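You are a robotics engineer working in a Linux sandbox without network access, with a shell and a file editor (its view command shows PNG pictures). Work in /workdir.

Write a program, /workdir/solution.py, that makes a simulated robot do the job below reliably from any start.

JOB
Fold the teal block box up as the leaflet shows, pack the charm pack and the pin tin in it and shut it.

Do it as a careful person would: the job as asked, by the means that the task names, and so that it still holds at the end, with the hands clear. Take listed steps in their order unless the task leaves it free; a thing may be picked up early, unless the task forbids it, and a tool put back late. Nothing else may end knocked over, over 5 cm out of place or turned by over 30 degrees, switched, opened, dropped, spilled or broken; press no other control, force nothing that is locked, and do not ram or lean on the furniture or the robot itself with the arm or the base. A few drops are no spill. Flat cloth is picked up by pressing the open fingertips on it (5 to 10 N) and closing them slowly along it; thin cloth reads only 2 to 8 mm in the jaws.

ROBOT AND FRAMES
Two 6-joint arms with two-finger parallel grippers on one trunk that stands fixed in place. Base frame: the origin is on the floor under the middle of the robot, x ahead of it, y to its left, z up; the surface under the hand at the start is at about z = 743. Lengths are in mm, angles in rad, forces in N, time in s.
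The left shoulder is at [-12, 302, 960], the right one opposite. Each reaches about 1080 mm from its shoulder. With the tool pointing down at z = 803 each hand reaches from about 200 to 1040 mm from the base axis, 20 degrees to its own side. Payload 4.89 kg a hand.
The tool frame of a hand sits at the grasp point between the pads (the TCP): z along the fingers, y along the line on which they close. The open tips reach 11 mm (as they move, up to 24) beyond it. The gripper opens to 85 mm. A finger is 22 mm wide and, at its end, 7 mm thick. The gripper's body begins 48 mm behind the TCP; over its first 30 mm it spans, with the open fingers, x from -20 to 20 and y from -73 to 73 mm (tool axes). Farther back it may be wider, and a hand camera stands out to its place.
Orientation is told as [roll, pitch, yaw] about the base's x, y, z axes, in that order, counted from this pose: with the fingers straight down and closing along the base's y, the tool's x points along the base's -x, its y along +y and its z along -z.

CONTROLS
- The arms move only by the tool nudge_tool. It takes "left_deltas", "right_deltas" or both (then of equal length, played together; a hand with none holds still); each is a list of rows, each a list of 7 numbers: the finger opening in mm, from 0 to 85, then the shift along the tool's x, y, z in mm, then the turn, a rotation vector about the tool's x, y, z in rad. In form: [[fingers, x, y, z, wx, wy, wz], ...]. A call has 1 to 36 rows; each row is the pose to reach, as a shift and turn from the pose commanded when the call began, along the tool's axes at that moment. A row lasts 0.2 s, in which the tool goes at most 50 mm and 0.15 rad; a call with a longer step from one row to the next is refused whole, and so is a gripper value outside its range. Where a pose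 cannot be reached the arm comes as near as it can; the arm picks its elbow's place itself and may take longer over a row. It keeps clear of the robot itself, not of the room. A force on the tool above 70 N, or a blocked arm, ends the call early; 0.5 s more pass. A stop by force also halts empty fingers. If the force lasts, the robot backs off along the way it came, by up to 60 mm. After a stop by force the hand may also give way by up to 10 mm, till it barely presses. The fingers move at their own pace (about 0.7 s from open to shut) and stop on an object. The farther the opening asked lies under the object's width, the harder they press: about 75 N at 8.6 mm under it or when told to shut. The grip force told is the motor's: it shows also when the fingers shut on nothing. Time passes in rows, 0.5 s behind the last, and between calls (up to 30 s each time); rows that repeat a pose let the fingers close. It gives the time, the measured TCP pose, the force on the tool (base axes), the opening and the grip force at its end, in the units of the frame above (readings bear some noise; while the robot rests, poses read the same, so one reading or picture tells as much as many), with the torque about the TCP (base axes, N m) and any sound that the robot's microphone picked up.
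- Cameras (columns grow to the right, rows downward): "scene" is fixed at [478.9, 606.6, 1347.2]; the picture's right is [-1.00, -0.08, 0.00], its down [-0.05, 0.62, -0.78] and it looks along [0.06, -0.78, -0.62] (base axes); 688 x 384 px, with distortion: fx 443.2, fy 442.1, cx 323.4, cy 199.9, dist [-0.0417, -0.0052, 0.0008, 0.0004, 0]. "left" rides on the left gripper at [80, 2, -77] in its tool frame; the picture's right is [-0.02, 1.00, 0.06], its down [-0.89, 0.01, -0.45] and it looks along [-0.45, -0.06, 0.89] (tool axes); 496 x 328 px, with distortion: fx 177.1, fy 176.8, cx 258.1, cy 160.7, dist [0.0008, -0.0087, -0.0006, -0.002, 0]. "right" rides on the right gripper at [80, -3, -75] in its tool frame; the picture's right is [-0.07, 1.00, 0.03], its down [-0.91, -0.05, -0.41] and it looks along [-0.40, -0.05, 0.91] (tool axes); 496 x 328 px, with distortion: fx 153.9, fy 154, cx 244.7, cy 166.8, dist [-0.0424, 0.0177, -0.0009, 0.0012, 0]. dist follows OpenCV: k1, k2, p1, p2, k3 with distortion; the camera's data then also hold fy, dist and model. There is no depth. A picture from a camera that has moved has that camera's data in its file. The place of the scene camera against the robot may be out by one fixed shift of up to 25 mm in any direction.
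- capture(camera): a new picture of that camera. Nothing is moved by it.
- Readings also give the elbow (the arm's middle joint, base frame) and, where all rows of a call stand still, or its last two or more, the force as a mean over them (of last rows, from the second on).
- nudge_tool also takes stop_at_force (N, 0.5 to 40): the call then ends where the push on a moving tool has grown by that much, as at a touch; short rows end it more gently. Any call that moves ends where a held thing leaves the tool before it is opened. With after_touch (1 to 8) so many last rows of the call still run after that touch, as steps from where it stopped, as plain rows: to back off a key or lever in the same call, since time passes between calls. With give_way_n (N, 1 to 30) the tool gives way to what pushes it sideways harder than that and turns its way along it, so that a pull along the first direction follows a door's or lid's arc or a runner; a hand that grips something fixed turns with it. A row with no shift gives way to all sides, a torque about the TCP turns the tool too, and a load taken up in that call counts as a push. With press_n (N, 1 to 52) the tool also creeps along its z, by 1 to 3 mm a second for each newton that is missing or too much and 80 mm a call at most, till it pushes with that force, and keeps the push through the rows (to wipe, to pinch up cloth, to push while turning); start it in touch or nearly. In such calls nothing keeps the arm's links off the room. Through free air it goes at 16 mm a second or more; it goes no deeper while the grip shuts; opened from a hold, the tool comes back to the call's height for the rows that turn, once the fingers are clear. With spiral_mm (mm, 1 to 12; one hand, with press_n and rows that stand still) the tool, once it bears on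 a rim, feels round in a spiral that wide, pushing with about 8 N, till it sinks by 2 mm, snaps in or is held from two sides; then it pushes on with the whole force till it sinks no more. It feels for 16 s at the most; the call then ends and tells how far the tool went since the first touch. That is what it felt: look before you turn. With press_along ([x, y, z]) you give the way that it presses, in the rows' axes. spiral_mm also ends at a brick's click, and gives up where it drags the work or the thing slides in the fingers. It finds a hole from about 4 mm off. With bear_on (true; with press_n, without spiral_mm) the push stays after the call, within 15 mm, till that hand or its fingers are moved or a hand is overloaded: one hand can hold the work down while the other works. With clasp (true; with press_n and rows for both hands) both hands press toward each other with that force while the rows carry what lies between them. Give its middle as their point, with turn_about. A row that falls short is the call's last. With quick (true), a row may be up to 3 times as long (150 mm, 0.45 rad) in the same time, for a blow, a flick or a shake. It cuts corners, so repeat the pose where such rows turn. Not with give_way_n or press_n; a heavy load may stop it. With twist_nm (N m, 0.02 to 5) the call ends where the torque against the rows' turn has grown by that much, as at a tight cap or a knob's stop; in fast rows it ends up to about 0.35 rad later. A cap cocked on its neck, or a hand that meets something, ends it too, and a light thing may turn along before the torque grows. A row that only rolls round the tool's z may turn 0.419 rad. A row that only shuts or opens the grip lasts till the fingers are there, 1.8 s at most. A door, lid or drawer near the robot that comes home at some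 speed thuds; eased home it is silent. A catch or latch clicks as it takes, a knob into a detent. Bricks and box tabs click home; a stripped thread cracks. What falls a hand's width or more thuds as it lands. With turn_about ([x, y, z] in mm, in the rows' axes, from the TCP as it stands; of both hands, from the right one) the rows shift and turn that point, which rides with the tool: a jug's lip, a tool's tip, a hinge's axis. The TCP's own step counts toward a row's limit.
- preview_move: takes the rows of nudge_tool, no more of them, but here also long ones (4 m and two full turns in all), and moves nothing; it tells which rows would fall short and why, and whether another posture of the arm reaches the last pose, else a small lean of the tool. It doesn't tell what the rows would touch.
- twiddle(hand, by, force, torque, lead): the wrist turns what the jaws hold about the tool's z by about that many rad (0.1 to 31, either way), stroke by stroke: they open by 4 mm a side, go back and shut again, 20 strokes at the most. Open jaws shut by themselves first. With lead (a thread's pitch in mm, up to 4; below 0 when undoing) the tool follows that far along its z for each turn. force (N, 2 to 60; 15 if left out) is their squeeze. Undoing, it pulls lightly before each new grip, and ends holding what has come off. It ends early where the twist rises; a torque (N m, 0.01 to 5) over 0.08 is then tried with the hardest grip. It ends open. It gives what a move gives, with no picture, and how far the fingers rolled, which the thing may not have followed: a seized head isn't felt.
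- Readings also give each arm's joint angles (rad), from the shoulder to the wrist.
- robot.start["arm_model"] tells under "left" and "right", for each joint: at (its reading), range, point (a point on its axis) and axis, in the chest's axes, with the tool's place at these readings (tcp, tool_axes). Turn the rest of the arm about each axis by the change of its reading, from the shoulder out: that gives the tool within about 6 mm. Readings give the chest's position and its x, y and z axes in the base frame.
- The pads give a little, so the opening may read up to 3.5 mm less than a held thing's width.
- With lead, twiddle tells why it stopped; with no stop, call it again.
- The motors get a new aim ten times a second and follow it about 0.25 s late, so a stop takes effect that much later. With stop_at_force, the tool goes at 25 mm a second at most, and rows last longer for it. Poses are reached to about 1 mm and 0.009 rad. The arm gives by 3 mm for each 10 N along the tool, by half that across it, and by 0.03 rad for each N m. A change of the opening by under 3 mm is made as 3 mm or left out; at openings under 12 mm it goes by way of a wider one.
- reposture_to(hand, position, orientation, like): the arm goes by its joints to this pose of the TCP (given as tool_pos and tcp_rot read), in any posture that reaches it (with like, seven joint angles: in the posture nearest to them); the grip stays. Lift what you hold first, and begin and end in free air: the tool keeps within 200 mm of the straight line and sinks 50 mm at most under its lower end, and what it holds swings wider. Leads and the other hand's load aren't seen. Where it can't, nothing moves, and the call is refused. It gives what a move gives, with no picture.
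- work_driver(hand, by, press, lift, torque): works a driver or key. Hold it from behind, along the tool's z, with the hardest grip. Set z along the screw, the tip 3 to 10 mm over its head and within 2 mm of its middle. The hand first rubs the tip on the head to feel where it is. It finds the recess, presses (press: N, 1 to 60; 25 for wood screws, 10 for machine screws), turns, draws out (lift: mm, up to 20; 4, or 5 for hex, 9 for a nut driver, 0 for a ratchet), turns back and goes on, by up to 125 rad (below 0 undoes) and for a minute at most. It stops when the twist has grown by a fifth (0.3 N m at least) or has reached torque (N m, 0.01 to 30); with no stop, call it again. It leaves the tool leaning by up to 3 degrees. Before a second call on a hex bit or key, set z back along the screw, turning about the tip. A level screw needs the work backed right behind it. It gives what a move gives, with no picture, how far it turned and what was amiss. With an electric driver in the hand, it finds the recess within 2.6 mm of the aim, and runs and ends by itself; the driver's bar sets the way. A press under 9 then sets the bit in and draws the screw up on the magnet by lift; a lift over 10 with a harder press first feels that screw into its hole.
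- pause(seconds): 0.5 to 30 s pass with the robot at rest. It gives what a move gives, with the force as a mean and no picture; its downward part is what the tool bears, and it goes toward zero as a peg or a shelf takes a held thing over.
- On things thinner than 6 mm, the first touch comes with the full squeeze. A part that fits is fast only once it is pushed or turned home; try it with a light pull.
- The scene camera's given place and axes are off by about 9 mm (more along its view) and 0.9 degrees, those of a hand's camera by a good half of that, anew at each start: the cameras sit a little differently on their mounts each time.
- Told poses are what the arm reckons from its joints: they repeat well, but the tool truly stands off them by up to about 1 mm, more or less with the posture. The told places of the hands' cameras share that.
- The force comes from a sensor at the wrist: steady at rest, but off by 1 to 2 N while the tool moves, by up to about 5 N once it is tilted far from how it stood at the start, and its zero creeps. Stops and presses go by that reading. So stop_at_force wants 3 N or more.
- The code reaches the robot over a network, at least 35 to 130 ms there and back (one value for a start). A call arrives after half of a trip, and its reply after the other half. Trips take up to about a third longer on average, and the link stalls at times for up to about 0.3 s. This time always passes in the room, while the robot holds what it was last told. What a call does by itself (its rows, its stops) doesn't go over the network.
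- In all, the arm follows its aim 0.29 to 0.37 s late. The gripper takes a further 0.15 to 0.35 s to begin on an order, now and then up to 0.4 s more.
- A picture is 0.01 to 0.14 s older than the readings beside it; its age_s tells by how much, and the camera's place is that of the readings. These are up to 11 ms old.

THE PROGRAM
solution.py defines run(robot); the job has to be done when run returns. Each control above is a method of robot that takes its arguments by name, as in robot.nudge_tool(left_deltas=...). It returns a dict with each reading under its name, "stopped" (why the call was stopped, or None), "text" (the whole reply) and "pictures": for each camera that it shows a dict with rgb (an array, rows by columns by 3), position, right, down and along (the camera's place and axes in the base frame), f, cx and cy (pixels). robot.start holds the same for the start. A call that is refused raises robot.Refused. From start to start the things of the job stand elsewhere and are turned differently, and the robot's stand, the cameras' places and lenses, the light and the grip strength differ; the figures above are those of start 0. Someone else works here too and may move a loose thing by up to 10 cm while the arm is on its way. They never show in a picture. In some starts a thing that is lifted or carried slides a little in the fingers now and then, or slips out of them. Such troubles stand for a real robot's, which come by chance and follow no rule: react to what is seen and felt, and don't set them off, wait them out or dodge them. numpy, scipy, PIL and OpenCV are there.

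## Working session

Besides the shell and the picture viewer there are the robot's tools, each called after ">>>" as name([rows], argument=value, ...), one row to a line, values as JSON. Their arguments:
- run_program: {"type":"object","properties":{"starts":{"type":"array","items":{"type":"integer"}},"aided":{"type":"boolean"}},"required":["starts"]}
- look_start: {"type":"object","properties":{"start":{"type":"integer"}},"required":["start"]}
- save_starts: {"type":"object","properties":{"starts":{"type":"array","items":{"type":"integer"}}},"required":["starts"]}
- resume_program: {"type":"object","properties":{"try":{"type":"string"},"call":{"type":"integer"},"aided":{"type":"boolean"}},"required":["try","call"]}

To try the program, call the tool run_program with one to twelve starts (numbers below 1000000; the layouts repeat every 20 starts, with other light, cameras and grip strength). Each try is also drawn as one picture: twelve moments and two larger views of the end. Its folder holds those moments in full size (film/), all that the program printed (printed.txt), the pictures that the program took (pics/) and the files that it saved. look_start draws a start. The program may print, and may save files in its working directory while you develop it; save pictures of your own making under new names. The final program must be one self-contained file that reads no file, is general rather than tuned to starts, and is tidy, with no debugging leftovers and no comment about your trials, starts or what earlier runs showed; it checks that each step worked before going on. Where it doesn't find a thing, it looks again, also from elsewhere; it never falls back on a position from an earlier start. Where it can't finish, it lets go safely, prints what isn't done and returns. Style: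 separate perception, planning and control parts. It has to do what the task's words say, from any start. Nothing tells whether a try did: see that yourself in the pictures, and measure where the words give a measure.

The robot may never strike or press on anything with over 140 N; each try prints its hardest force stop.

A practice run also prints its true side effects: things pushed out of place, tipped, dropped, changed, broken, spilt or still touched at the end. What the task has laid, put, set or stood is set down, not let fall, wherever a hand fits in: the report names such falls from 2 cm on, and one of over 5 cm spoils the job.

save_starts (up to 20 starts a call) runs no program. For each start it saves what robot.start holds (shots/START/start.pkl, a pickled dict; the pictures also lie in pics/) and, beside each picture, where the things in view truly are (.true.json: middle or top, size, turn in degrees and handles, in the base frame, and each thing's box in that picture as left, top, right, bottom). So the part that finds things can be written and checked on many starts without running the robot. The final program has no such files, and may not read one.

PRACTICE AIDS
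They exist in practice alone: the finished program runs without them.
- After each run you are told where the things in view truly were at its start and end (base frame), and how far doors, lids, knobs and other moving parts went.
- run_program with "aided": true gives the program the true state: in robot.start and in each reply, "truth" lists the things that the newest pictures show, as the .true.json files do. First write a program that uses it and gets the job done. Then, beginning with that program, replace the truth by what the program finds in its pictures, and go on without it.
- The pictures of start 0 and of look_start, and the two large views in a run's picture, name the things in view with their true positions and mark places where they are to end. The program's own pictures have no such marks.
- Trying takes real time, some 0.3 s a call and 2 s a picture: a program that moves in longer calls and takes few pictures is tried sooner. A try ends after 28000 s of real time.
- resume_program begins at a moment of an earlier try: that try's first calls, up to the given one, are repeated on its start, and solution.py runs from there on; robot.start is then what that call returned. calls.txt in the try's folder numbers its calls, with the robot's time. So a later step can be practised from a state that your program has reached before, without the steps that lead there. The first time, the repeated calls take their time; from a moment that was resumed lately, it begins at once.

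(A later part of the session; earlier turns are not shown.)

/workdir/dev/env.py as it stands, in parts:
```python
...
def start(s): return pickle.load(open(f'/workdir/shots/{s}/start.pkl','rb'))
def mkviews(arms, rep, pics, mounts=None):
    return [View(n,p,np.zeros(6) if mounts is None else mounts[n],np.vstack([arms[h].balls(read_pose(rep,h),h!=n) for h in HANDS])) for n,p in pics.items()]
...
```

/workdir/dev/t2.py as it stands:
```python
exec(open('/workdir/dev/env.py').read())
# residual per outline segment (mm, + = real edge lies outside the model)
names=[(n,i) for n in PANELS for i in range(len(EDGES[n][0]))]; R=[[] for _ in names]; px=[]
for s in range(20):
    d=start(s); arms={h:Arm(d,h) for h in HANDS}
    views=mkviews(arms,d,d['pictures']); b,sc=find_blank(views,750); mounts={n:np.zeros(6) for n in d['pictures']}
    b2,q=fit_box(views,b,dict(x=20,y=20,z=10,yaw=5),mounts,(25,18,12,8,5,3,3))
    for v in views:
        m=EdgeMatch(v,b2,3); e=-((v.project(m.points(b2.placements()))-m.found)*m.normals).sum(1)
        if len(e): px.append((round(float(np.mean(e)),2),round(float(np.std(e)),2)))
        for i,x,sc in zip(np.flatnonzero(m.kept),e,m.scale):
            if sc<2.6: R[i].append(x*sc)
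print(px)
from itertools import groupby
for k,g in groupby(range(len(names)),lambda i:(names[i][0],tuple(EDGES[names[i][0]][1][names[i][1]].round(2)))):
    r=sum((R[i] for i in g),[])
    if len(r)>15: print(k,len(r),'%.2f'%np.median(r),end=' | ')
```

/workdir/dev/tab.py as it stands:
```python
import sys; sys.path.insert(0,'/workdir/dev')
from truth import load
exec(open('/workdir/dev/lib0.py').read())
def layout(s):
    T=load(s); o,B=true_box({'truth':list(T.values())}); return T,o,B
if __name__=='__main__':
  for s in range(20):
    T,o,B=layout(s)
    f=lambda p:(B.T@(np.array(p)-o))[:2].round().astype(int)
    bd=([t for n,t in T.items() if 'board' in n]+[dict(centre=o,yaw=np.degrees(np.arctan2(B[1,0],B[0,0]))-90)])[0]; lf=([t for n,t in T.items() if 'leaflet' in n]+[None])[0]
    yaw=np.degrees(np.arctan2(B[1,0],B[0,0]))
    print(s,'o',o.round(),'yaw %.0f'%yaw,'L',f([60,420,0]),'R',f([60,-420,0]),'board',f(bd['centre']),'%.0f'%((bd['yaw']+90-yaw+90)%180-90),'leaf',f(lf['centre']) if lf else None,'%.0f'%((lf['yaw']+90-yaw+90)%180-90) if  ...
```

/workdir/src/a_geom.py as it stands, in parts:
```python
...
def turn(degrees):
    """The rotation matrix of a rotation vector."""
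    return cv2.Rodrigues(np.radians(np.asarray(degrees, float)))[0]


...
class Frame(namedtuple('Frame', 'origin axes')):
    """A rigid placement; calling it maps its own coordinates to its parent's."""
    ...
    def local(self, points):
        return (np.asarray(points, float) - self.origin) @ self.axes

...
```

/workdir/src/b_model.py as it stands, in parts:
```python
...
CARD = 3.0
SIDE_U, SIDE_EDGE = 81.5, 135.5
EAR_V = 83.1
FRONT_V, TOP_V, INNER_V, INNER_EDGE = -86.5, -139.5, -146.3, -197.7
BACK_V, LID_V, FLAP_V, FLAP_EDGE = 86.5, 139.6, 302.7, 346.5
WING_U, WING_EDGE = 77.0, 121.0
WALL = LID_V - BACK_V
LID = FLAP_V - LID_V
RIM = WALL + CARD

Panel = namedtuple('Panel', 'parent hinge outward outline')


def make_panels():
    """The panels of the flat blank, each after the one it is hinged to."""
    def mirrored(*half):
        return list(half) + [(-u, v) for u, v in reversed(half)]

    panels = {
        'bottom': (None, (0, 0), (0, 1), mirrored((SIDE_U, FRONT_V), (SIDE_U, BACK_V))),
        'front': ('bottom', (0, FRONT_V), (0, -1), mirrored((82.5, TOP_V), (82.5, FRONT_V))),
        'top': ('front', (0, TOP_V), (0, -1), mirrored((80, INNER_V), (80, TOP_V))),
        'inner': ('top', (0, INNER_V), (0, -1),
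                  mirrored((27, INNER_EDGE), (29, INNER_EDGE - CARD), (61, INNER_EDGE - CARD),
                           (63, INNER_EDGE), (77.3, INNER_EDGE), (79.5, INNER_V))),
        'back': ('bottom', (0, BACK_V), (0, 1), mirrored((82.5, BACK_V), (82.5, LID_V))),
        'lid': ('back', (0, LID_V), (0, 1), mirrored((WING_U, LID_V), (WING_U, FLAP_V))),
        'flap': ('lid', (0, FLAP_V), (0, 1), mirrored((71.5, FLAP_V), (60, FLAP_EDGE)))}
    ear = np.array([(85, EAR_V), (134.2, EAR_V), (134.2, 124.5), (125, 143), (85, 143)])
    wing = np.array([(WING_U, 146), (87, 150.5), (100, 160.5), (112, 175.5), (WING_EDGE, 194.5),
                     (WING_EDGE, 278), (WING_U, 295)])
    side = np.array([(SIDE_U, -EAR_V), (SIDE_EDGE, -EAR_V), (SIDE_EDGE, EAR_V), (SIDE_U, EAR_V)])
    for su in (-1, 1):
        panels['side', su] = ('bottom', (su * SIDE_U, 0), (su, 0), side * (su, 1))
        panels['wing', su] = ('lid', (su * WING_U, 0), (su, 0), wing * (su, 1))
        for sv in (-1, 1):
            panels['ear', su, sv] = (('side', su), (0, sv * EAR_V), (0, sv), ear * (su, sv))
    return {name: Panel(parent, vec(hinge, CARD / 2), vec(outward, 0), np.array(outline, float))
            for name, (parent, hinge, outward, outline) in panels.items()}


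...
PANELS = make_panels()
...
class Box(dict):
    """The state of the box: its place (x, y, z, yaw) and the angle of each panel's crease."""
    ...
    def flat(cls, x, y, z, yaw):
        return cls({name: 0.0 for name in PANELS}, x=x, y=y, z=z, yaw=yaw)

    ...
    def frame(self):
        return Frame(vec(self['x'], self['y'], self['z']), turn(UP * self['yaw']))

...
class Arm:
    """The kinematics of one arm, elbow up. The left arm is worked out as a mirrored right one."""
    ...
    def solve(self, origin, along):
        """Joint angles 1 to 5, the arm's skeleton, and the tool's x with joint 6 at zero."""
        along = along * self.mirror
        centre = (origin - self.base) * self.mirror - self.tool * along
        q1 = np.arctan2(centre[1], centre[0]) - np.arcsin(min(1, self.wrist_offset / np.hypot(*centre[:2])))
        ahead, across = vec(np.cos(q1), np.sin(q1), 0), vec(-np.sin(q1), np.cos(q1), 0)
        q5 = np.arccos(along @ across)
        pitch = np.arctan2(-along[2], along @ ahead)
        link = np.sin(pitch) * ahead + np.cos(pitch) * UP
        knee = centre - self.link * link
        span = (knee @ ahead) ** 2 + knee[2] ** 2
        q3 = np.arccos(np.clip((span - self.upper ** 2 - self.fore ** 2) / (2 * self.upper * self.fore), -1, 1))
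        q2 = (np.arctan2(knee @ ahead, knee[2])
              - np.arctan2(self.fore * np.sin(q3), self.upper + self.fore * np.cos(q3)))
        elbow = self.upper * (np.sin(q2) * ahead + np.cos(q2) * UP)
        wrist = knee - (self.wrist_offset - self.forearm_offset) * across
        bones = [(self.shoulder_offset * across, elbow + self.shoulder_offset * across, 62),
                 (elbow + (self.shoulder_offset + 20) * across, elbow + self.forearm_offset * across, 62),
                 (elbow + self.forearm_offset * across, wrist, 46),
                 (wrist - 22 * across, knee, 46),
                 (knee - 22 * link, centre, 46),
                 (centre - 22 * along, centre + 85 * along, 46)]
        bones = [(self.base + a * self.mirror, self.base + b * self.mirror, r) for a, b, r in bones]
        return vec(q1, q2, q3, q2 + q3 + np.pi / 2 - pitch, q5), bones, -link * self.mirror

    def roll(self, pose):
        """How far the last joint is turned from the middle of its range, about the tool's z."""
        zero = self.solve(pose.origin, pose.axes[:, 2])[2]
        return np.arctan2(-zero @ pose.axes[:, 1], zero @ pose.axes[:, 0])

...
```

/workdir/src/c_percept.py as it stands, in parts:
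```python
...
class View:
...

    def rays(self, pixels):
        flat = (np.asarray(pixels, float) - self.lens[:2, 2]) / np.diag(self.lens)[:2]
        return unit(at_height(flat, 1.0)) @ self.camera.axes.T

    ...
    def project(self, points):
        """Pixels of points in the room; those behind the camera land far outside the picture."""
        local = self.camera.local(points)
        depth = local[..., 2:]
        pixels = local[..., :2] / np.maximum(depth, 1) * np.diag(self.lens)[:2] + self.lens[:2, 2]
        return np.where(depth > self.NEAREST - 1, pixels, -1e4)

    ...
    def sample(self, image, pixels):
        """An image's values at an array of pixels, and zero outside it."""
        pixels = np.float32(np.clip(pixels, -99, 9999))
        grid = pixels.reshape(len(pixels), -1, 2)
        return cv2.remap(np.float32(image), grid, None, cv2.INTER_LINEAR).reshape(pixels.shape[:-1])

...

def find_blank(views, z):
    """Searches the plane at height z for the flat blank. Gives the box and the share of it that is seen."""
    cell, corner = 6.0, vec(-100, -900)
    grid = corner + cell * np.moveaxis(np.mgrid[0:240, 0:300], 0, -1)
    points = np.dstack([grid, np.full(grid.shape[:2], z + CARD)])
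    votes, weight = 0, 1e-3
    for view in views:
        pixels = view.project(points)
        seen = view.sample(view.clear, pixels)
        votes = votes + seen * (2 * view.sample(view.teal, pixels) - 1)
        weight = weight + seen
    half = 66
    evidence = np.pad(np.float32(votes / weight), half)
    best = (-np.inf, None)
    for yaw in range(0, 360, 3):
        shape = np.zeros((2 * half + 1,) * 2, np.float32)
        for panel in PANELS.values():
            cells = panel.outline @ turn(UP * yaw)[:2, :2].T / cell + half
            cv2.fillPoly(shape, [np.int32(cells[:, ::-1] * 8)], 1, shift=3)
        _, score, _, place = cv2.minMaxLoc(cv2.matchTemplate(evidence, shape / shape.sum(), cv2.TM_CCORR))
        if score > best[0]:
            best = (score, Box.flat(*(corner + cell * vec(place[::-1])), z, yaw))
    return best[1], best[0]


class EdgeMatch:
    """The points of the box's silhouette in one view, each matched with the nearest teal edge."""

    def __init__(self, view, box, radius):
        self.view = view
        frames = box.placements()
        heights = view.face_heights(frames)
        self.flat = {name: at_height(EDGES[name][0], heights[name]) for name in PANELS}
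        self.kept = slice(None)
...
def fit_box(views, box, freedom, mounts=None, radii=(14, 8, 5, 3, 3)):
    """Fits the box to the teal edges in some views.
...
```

View /workdir/dev/m1.png

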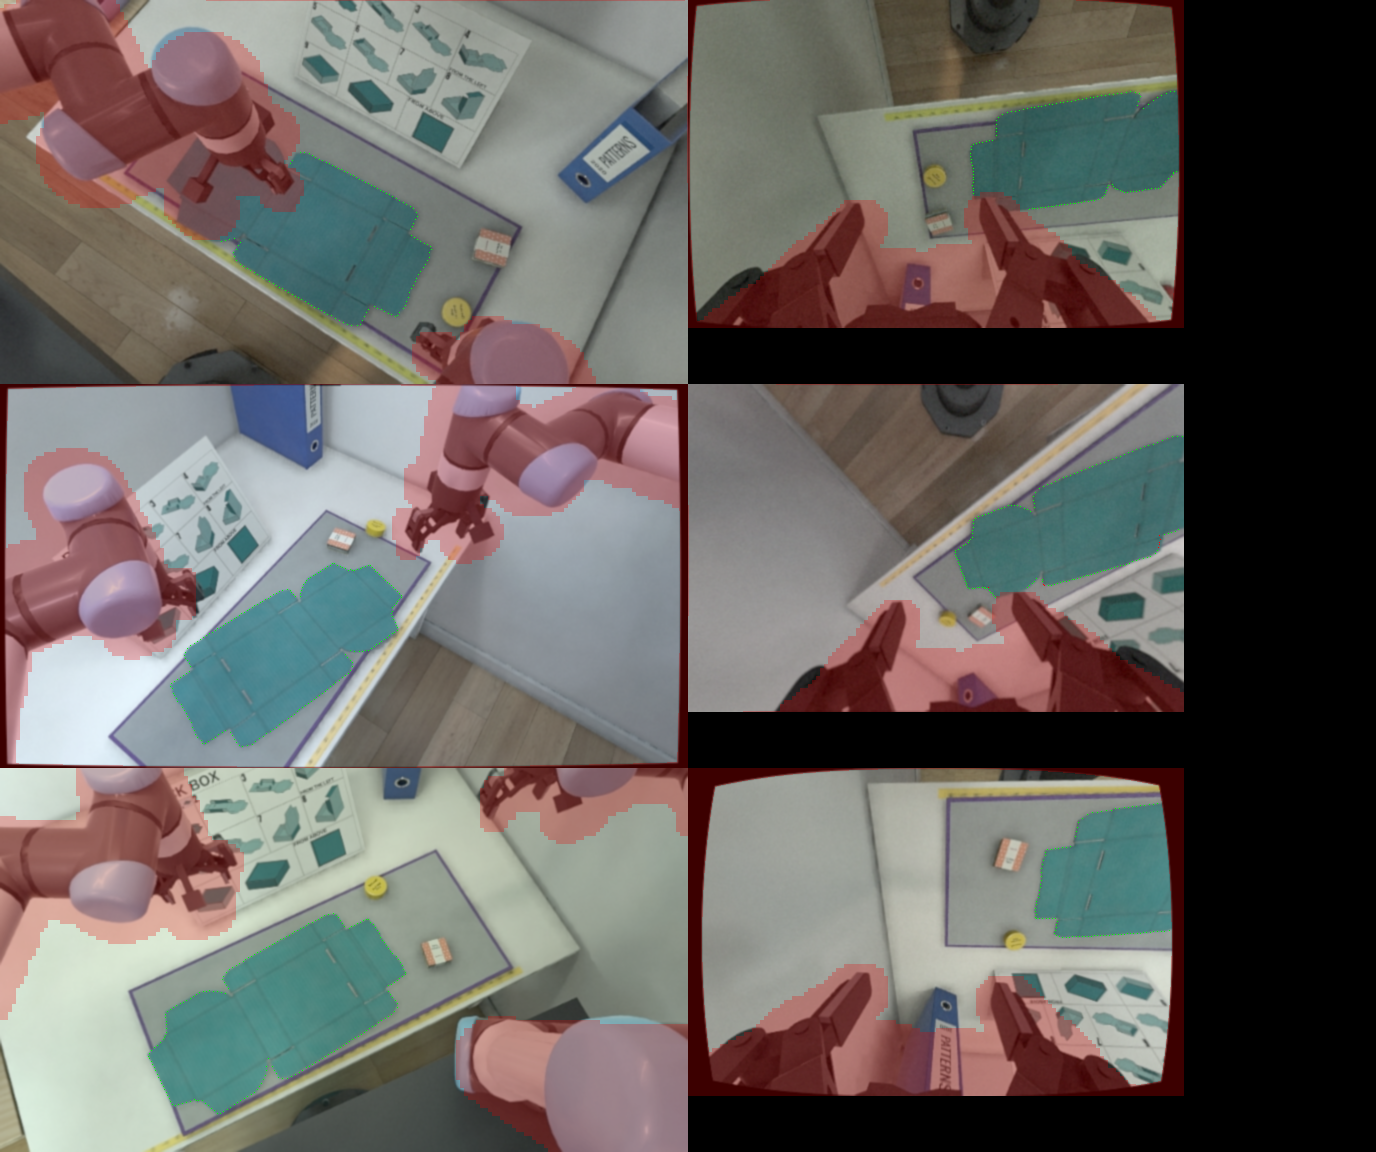

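```bash
cd /workdir && python - <<'EOF'
p='src/b_model.py'; s=open(p).read()
s=s.replace("81.5, 135.5","81.5, 135.2").replace("77.0, 121.0","77.0, 122.0").replace("-146.3, -197.7","-146.3, -197.9")
s=s.replace("(134.2, EAR_V), (134.2, 124.5), (125, 143)","(133.4, EAR_V), (133.4, 123), (123.6, 143)")
s=s.replace("(77.3, INNER_EDGE), (79.5, INNER_V)","(76.7, INNER_EDGE), (79, INNER_V)").replace("(71.5, FLAP_V), (60, FLAP_EDGE)","(72, FLAP_V), (60.4, FLAP_EDGE)")
s=s.replace("(WING_U, 146), (87, 150.5), (100, 160.5), (112, 175.5), (WING_EDGE, 194.5)","(WING_U, 145), (87, 149.5), (100, 160), (112, 175.5), (WING_EDGE, 196)").replace("(WING_EDGE, 278), (WING_U, 295)","(WING_EDGE, 278.4), (WING_U, 295.7)")
s=s.replace("RIM = WALL + CARD\n","RIM = WALL + CARD\n\nBOARD_HALF = vec(163, 378)\nBOARD_THICKNESS = 9.0\n")
s=s.replace("(knee - 22 * link, centre, 46),\n                 (centre - 22 * along, centre + 85 * along, 46)]","(knee - 22 * link, centre, 46),\n                 (centre - 28 * along, centre + 85 * along, 44)]")
open(p,'w').write(s)
p='src/c_percept.py'; s=open(p).read()
a=s.index('def find_blank'); b=s.index('class EdgeMatch')
s=s[:a]+'''def search_plane(views, images, z, polygons, yaws):
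    """Slides and turns a flat shape over the plane at height z, on which the images are averaged.

    Gives the x, y and yaw at which it covers the highest mean value, and that value.
    """
    cell, corner, half = 6.0, vec(-100, -900), 72
    grid = corner + cell * np.moveaxis(np.mgrid[0:240, 0:300], 0, -1)
    points = np.dstack([grid, np.full(grid.shape[:2], z)])
    votes, weight = 0, 1e-3
    for view, image in zip(views, images):
        pixels = view.project(points)
        seen = view.sample(view.clear, pixels)
        votes, weight = votes + seen * view.sample(image, pixels), weight + seen
    evidence = np.pad(np.float32(votes / weight), half)
    results = []
    for yaw in yaws:
        shape = np.zeros((2 * half + 1,) * 2, np.float32)
        for polygon in polygons:
            cells = polygon @ turn(UP * yaw)[:2, :2].T / cell + half
            cv2.fillPoly(shape, [np.int32(cells[:, ::-1] * 8)], 1, shift=3)
        _, score, _, place = cv2.minMaxLoc(cv2.matchTemplate(evidence, shape / shape.sum(), cv2.TM_CCORR))
        results.append((*(corner + cell * vec(place[::-1])), yaw, score))
    return max(results, key=lambda result: result[-1])


def find_blank(views, z):
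    """The rough place of the flat blank, or None."""
    x, y, yaw, score = search_plane(views, [2.0 * view.teal - 1 for view in views], z + CARD,
                                    [panel.outline for panel in PANELS.values()], range(0, 360, 3))
    return Box.flat(x, y, z, yaw) if score > 0.5 else None


def find_board(views, box):
    """The frame of the board, from its purple edge: x runs across it, away from the robot."""
    purple = []
    for view in views:
        red, green, blue = cv2.split(view.balanced())
        purple.append((blue > 1.2 * green + 3) & (red > 1.03 * green))
    corners = np.array([(1, 1), (1, -1), (-1, -1), (-1, 1)])
    rim = [np.array([a * BOARD_HALF, b * BOARD_HALF, b * (BOARD_HALF - 8), a * (BOARD_HALF - 8)])
           for a, b in zip(corners, np.roll(corners, 1, axis=0))]
    x, y, yaw, score = search_plane(views, purple, box['z'], rim, box['yaw'] + np.arange(-45, 46))
    if score < 0.1:
        x, y, yaw = box['x'], box['y'], box['yaw']
    return Frame(vec(x, y, box['z']), turn(UP * (yaw if cos(yaw) > 0 else yaw + 180)))


'''+s[b:]
s=s.replace('''    def rays(self, pixels):''','''    def balanced(self):
        """The picture without its colour cast; most of the bench is grey."""
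        pixels = self.rgb[self.clear & ~self.teal] + 1
        tints = pixels / pixels.mean(1, keepdims=True)
        return self.rgb / np.median(np.vstack([np.ones(3), tints[np.ptp(tints, axis=1) < 0.3]]), axis=0)

    def rays(self, pixels):''')
open(p,'w').write(s)
EOF
cat > dev/t1.py <<'EOF'
exec(open('/workdir/dev/env.py').read())
import os
for s in sorted(int(x) for x in os.listdir('/workdir/shots') if x.isdigit()):
    d=start(s); T,o,B=layout(s); arms={h:Arm(d,h) for h in HANDS}
    views=mkviews(arms,d,d['pictures']); b=find_blank(views,750)
    mounts={n:np.zeros(6) for n in d['pictures']}
    b2,q=fit_box(views,b,dict(x=20,y=20,z=10,yaw=5),mounts,(25,18,12,8,5,3,3))
    yaw=np.degrees(np.arctan2(B[1,0],B[0,0])); e=lambda b:vec(b.frame().origin-o,(b['yaw']-yaw+180)%360-180)
    bd=find_board(views,b2); tb=T.get('purple-edged project board'); lf=T.get('block box leaflet'); by=np.degrees(np.arctan2(bd.axes[1,0],bd.axes[0,0]))
    print(s,'%.2f'%q,e(b2).round().astype(int),T['teal block box']['size'],tb and (bd.local(tb['centre'])[:2].round().astype(int).tolist(),round((tb['yaw']-by)%180-90),tb['size'][:2]),lf and bd.local(lf['centre'])[:2].round().astype(int),[(T[n]['size'],T[n]['tilt']) for n in ('charm pack','pin tin') if n in T and (T[n]['tilt'] or s>19)])
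EOF
python dev/t1.py | sed 's/\.0//g'
```

```text
0 10 [ 4  6 -1  1] [163, 173, 3] ([-2, -4], 0, [756, 326]) None []
1 10 [ 4 -2 -3  0] [163, 173, 3] ([-496, -299], -21, [756, 326]) None []
2 0.99 [3 2 0 0] [163, 173, 3] ([-609, -117], -33, [756, 326]) None []
3 10 [ 2  2 -1  0] [163, 173, 3] ([-2, 3], 0, [756, 326]) [321  96] []
4 10 [-4 -2  2  0] [163, 173, 3] ([-241, -483], 2, [756, 326]) None []
5 10 [ 7 -1 -2  0] [163, 173, 3] ([-549, -264], -24, [756, 326]) None []
6 10 [ 2  2 -3  0] [163, 173, 3] None None []
7 10 [ 0 -2  3  0] [163, 173, 3] ([7, 5], -1, [756, 326]) None []
8 10 [-4  4  1  0] [163, 173, 3] ([1, -8], 1, [756, 326]) [314  -3] [([52, 52, 23], 16)]
9 10 [ 1 -2  2  0] [163, 173, 3] ([-3, 1], 0, [756, 326]) [321 -92] []
10 10 [0 2 1 0] [163, 173, 3] ([-2, -1], 0, [756, 326]) None []
11 10 [ 0 -2  4  0] [163, 173, 3] ([2, 1], 0, [756, 326]) [299  21] []
12 10 [ 3 -5 -4  0] [163, 173, 3] ([-686, -194], -35, [756, 326]) [-426 -402] []
13 10 [4 1 2 0] [163, 173, 3] ([-6, 2], 0, [756, 326]) None []
14 10 [2 2 2 0] [163, 173, 3] ([1, -6], 1, [756, 326]) [331 -77] []
15 0.99 [ 1 -2 -2  0] [163, 173, 3] ([2, 0], 0, [756, 326]) [314 -78] []
16 0.99 [ 4  1 -5  0] [163, 173, 3] ([-3, -2], 0, [756, 326]) None []
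17 0.99 [ 2 -2  4  0] [163, 173, 3] ([5, -1], 1, [756, 326]) None []
18 0.99 [-2  3 -5  0] [163, 173, 3] ([3, -1], -1, [756, 326]) [318 -90] []
19 10 [ 1  0 -6  0] [163, 173, 3] ([-2, 3], 1, [756, 326]) None [([56, 56, 19], 14)]
```

>>> save_starts(starts=[100,101,102,103,104,105,106,107,108,109,110,111,112,113,114,115,116,117,118,119])

```text
shots/100: start.pkl, pics/000_scene.true.json, pics/000_right.true.json, pics/000_left.true.json
shots/101: start.pkl, pics/000_scene.true.json, pics/000_right.true.json, pics/000_left.true.json
shots/102: start.pkl, pics/000_scene.true.json, pics/000_right.true.json, pics/000_left.true.json
shots/103: start.pkl, pics/000_scene.true.json, pics/000_right.true.json, pics/000_left.true.json
shots/104: start.pkl, pics/000_scene.true.json, pics/000_right.true.json, pics/000_left.true.json
shots/105: start.pkl, pics/000_scene.true.json, pics/000_right.true.json, pics/000_left.true.json
shots/106: start.pkl, pics/000_scene.true.json, pics/000_right.true.json, pics/000_left.true.json
shots/107: start.pkl, pics/000_scene.true.json, pics/000_right.true.json, pics/000_left.true.json
shots/108: start.pkl, pics/000_scene.true.json, pics/000_right.true.json, pics/000_left.true.json
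shots/109: start.pkl, pics/000_scene.true.json, pics/000_right.true.json, pics/000_left.true.json
shots/110: start.pkl, pics/000_scene.true.json, pics/000_right.true.json, pics/000_left.true.json
shots/111: start.pkl, pics/000_scene.true.json, pics/000_right.true.json, pics/000_left.true.json
shots/112: start.pkl, pics/000_scene.true.json, pics/000_right.true.json, pics/000_left.true.json
shots/113: start.pkl, pics/000_scene.true.json, pics/000_right.true.json, pics/000_left.true.json
shots/114: start.pkl, pics/000_scene.true.json, pics/000_right.true.json, pics/000_left.true.json
shots/115: start.pkl, pics/000_scene.true.json, pics/000_right.true.json, pics/000_left.true.json
shots/116: start.pkl, pics/000_scene.true.json, pics/000_right.true.json, pics/000_left.true.json
shots/117: start.pkl, pics/000_scene.true.json, pics/000_right.true.json, pics/000_left.true.json
shots/118: start.pkl, pics/000_scene.true.json, pics/000_right.true.json, pics/000_left.true.json
shots/119: start.pkl, pics/000_scene.true.json, pics/000_right.true.json, pics/000_left.true.json
```

```bash
cd /workdir && python - <<'EOF'
p='src/c_percept.py'; s=open(p).read()
a=s.index('def search_plane'); b=s.index('def find_board')
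s=s[:a]+'''def search_plane(views, images, polygons, middle, reach, yaws):
    """Slides and turns a flat shape about a point of a level plane, on which the images are averaged.

    Gives the x, y and yaw at which the shape covers the highest mean value, and that value.
    """
    cell, half = 6.0, 72
    slide = int(reach / cell)
    steps = cell * np.arange(-slide - half, slide + half + 1)
    points = middle + np.stack(np.meshgrid(steps, steps, [0]), axis=-1)[:, :, 0]
    votes, weight = 0, 1e-3
    for view, image in zip(views, images):
        pixels = view.project(points)
        seen = view.sample(view.clear, pixels)
        votes, weight = votes + seen * view.sample(image, pixels), weight + seen
    evidence = np.float32(votes / weight)
    results = []
    for yaw in yaws:
        shape = np.zeros((2 * half + 1,) * 2, np.float32)
        for polygon in polygons:
            cells = polygon @ turn(UP * yaw)[:2, :2].T / cell + half
            cv2.fillPoly(shape, [np.int32(cells * 8)], 1, shift=3)
        _, score, _, place = cv2.minMaxLoc(cv2.matchTemplate(evidence, shape / shape.sum(), cv2.TM_CCORR))
        results.append((*(middle[:2] + cell * (vec(place) - slide)), yaw, score))
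    return max(results, key=lambda result: result[-1])


def find_blank(views, middle):
    """The rough place of the flat blank, or None."""
    outlines = [panel.outline for panel in PANELS.values()]
    x, y, yaw, score = search_plane(views, [2.0 * view.teal - 1 for view in views], outlines,
                                    middle, 550, range(0, 360, 3))
    return Box.flat(x, y, middle[2], yaw) if score > 0.5 else None


'''+s[b:]
s=s.replace("search_plane(views, purple, box['z'], rim, box['yaw'] + np.arange(-45, 46))","search_plane(views, purple, rim, box.frame().origin, 180, box['yaw'] + np.arange(-45, 46))")
open(p,'w').write(s)
EOF
sed -i "s/print(s,'%.2f'%q,e(b2).round().astype(int),T\['teal block box'\]\['size'\],/print(s,'%d'%(q*100),e(b2).round().astype(int),'' if T['teal block box']['size']==[163,173,3] else T['teal block box']['size'],/; s/,tb\['size'\]\[:2\])/,tb['size'][0])/" dev/t1.py; python dev/t1.py | sed 's/\.0//g; s/  */ /g; s/, /,/g'
```

```text
Traceback (most recent call last):
  File "/workdir/dev/t1.py", line 5, in <module>
    views=mkviews(arms,d,d['pictures']); b=find_blank(views,750)
                                           ~~~~~~~~~~^^^^^^^^^^^
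  File "/workdir/src/c_percept.py", line 131, in find_blank
    x, y, yaw, score = search_plane(views, [2.0 * view.teal - 1 for view in views], outlines,
                       ~~~~~~~~~~~~^^^^^^^^^^^^^^^^^^^^^^^^^^^^^^^^^^^^^^^^^^^^^^^^^^^^^^^^^^
  File "/workdir/src/c_percept.py", line 124, in search_plane
    results.append((*(middle[:2] + cell * (vec(place) - slide)), yaw, score))
                      ~~~~~~^^^^
TypeError: 'int' object is not subscriptable
```

```bash
cd /workdir && sed -i 's/find_blank(views,750)/find_blank(views,vec(600,0,750))/' dev/t1.py dev/t2.py; python dev/t1.py | sed 's/\.0//g; s/  */ /g; s/, /,/g'
```

```text
0 100 [ 4 6 -1 1] ([-2,-8],0,756) None []
1 100 [ 4 -2 -3 0] ([-1,5],0,756) None []
2 99 [2 2 0 0] ([-1,0],1,756) None []
3 99 [ 2 2 -1 0] ([-2,-3],0,756) [321 90] []
4 99 [-4 -2 2 0] ([7,3],0,756) None []
5 100 [ 7 -1 -2 0] ([-4,-2],0,756) None []
6 100 [ 1 2 -3 0] None None []
7 99 [ 0 -2 3 0] ([5,2],-1,756) None []
8 99 [-4 4 1 0] ([0,-9],1,756) [313 -4] [([52,52,23],16)]
9 100 [ 1 -2 2 0] ([1,2],0,756) [325 -91] []
10 100 [0 2 1 0] ([0,-4],0,756) None []
11 100 [ 0 -2 4 0] ([2,5],0,756) [299 25] []
12 100 [ 2 -5 -4 0] ([2,7],1,756) [334 -9] []
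13 99 [4 1 2 0] ([-4,4],0,756) None []
14 99 [2 2 2 0] ([1,-2],1,756) [331 -73] []
15 99 [ 1 -2 -2 0] ([-3,2],0,756) [308 -75] []
16 99 [ 4 1 -5 0] ([-5,1],0,756) None []
17 99 [ 2 -2 4 0] ([2,1],1,756) None []
18 99 [-2 3 -5 0] ([2,-5],-1,756) [316 -95] []
19 99 [ 1 0 -6 0] ([2,-2],1,756) None [([56,56,19],14)]
100 99 [ 4 -1 -4 0] ([-4,4],1,756) None [([55,55,21],0),([50,50,24],0)]
101 99 [ 4 2 -1 0] ([-2,1],0,756) None [([61,61,22],0),([52,52,22],0)]
102 100 [ 0 -2 0 0] ([2,3],1,756) [297 37] [([57,57,19],0),([51,51,24],0)]
103 100 [ 1 0 -3 0] ([-1,-2],0,756) [323 90] [([61,61,19],0),([48,48,23],0)]
104 97 [-2 3 -5 0] ([5,-8],1,756) None [([54,54,19],0),([49,49,24],0)]
105 99 [ 5 3 -5 0] ([-2,0],0,756) None [([54,54,19],0),([55,55,24],0)]
106 100 [ 1 5 -2 1] None None [([57,57,21],0),([54,54,24],0)]
107 99 [-1 6 -1 0] ([-2,-10],0,756) [341 -12] [([57,57,21],0),([49,49,25],0)]
108 99 [ 2 -4 2 0] ([-1,1],0,756) None [([60,60,19],0),([52,52,23],16)]
109 99 [-3 2 2 0] ([5,-3],0,756) [329 -96] [([60,60,20],0),([54,54,25],0)]
110 99 [-2 3 6 0] ([1,-6],-1,756) None [([55,55,21],0),([54,54,24],0)]
111 100 [-2 -1 -3 0] ([4,3],0,756) [301 24] [([55,55,20],0),([49,49,22],0)]
112 99 [-2 -3 -1 0] ([0,5],1,756) None [([53,53,20],0),([50,50,26],0)]
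113 99 [2 1 2 0] ([-1,3],0,756) None [([58,58,19],0),([50,50,24],0)]
114 100 [-2 -3 -5 0] ([0,3],1,756) [330 -67] [([56,56,21],0),([48,48,24],0)]
115 99 [0 0 3 0] ([3,-1],1,756) None [([60,60,19],0),([49,49,24],0)]
116 99 [ 6 4 -3 0] ([-8,-1],0,756) None [([57,57,21],0),([53,53,24],0)]
117 99 [ 4 -2 -7 0] ([-1,2],1,756) None [([55,55,19],0),([51,51,24],0)]
118 99 [-2 -3 0 0] ([1,7],0,756) [317 -79] [([54,54,20],0),([48,48,25],0)]
119 99 [-1 -7 0 0] ([4,11],1,756) None [([56,56,19],14),([50,50,24],0)]
```

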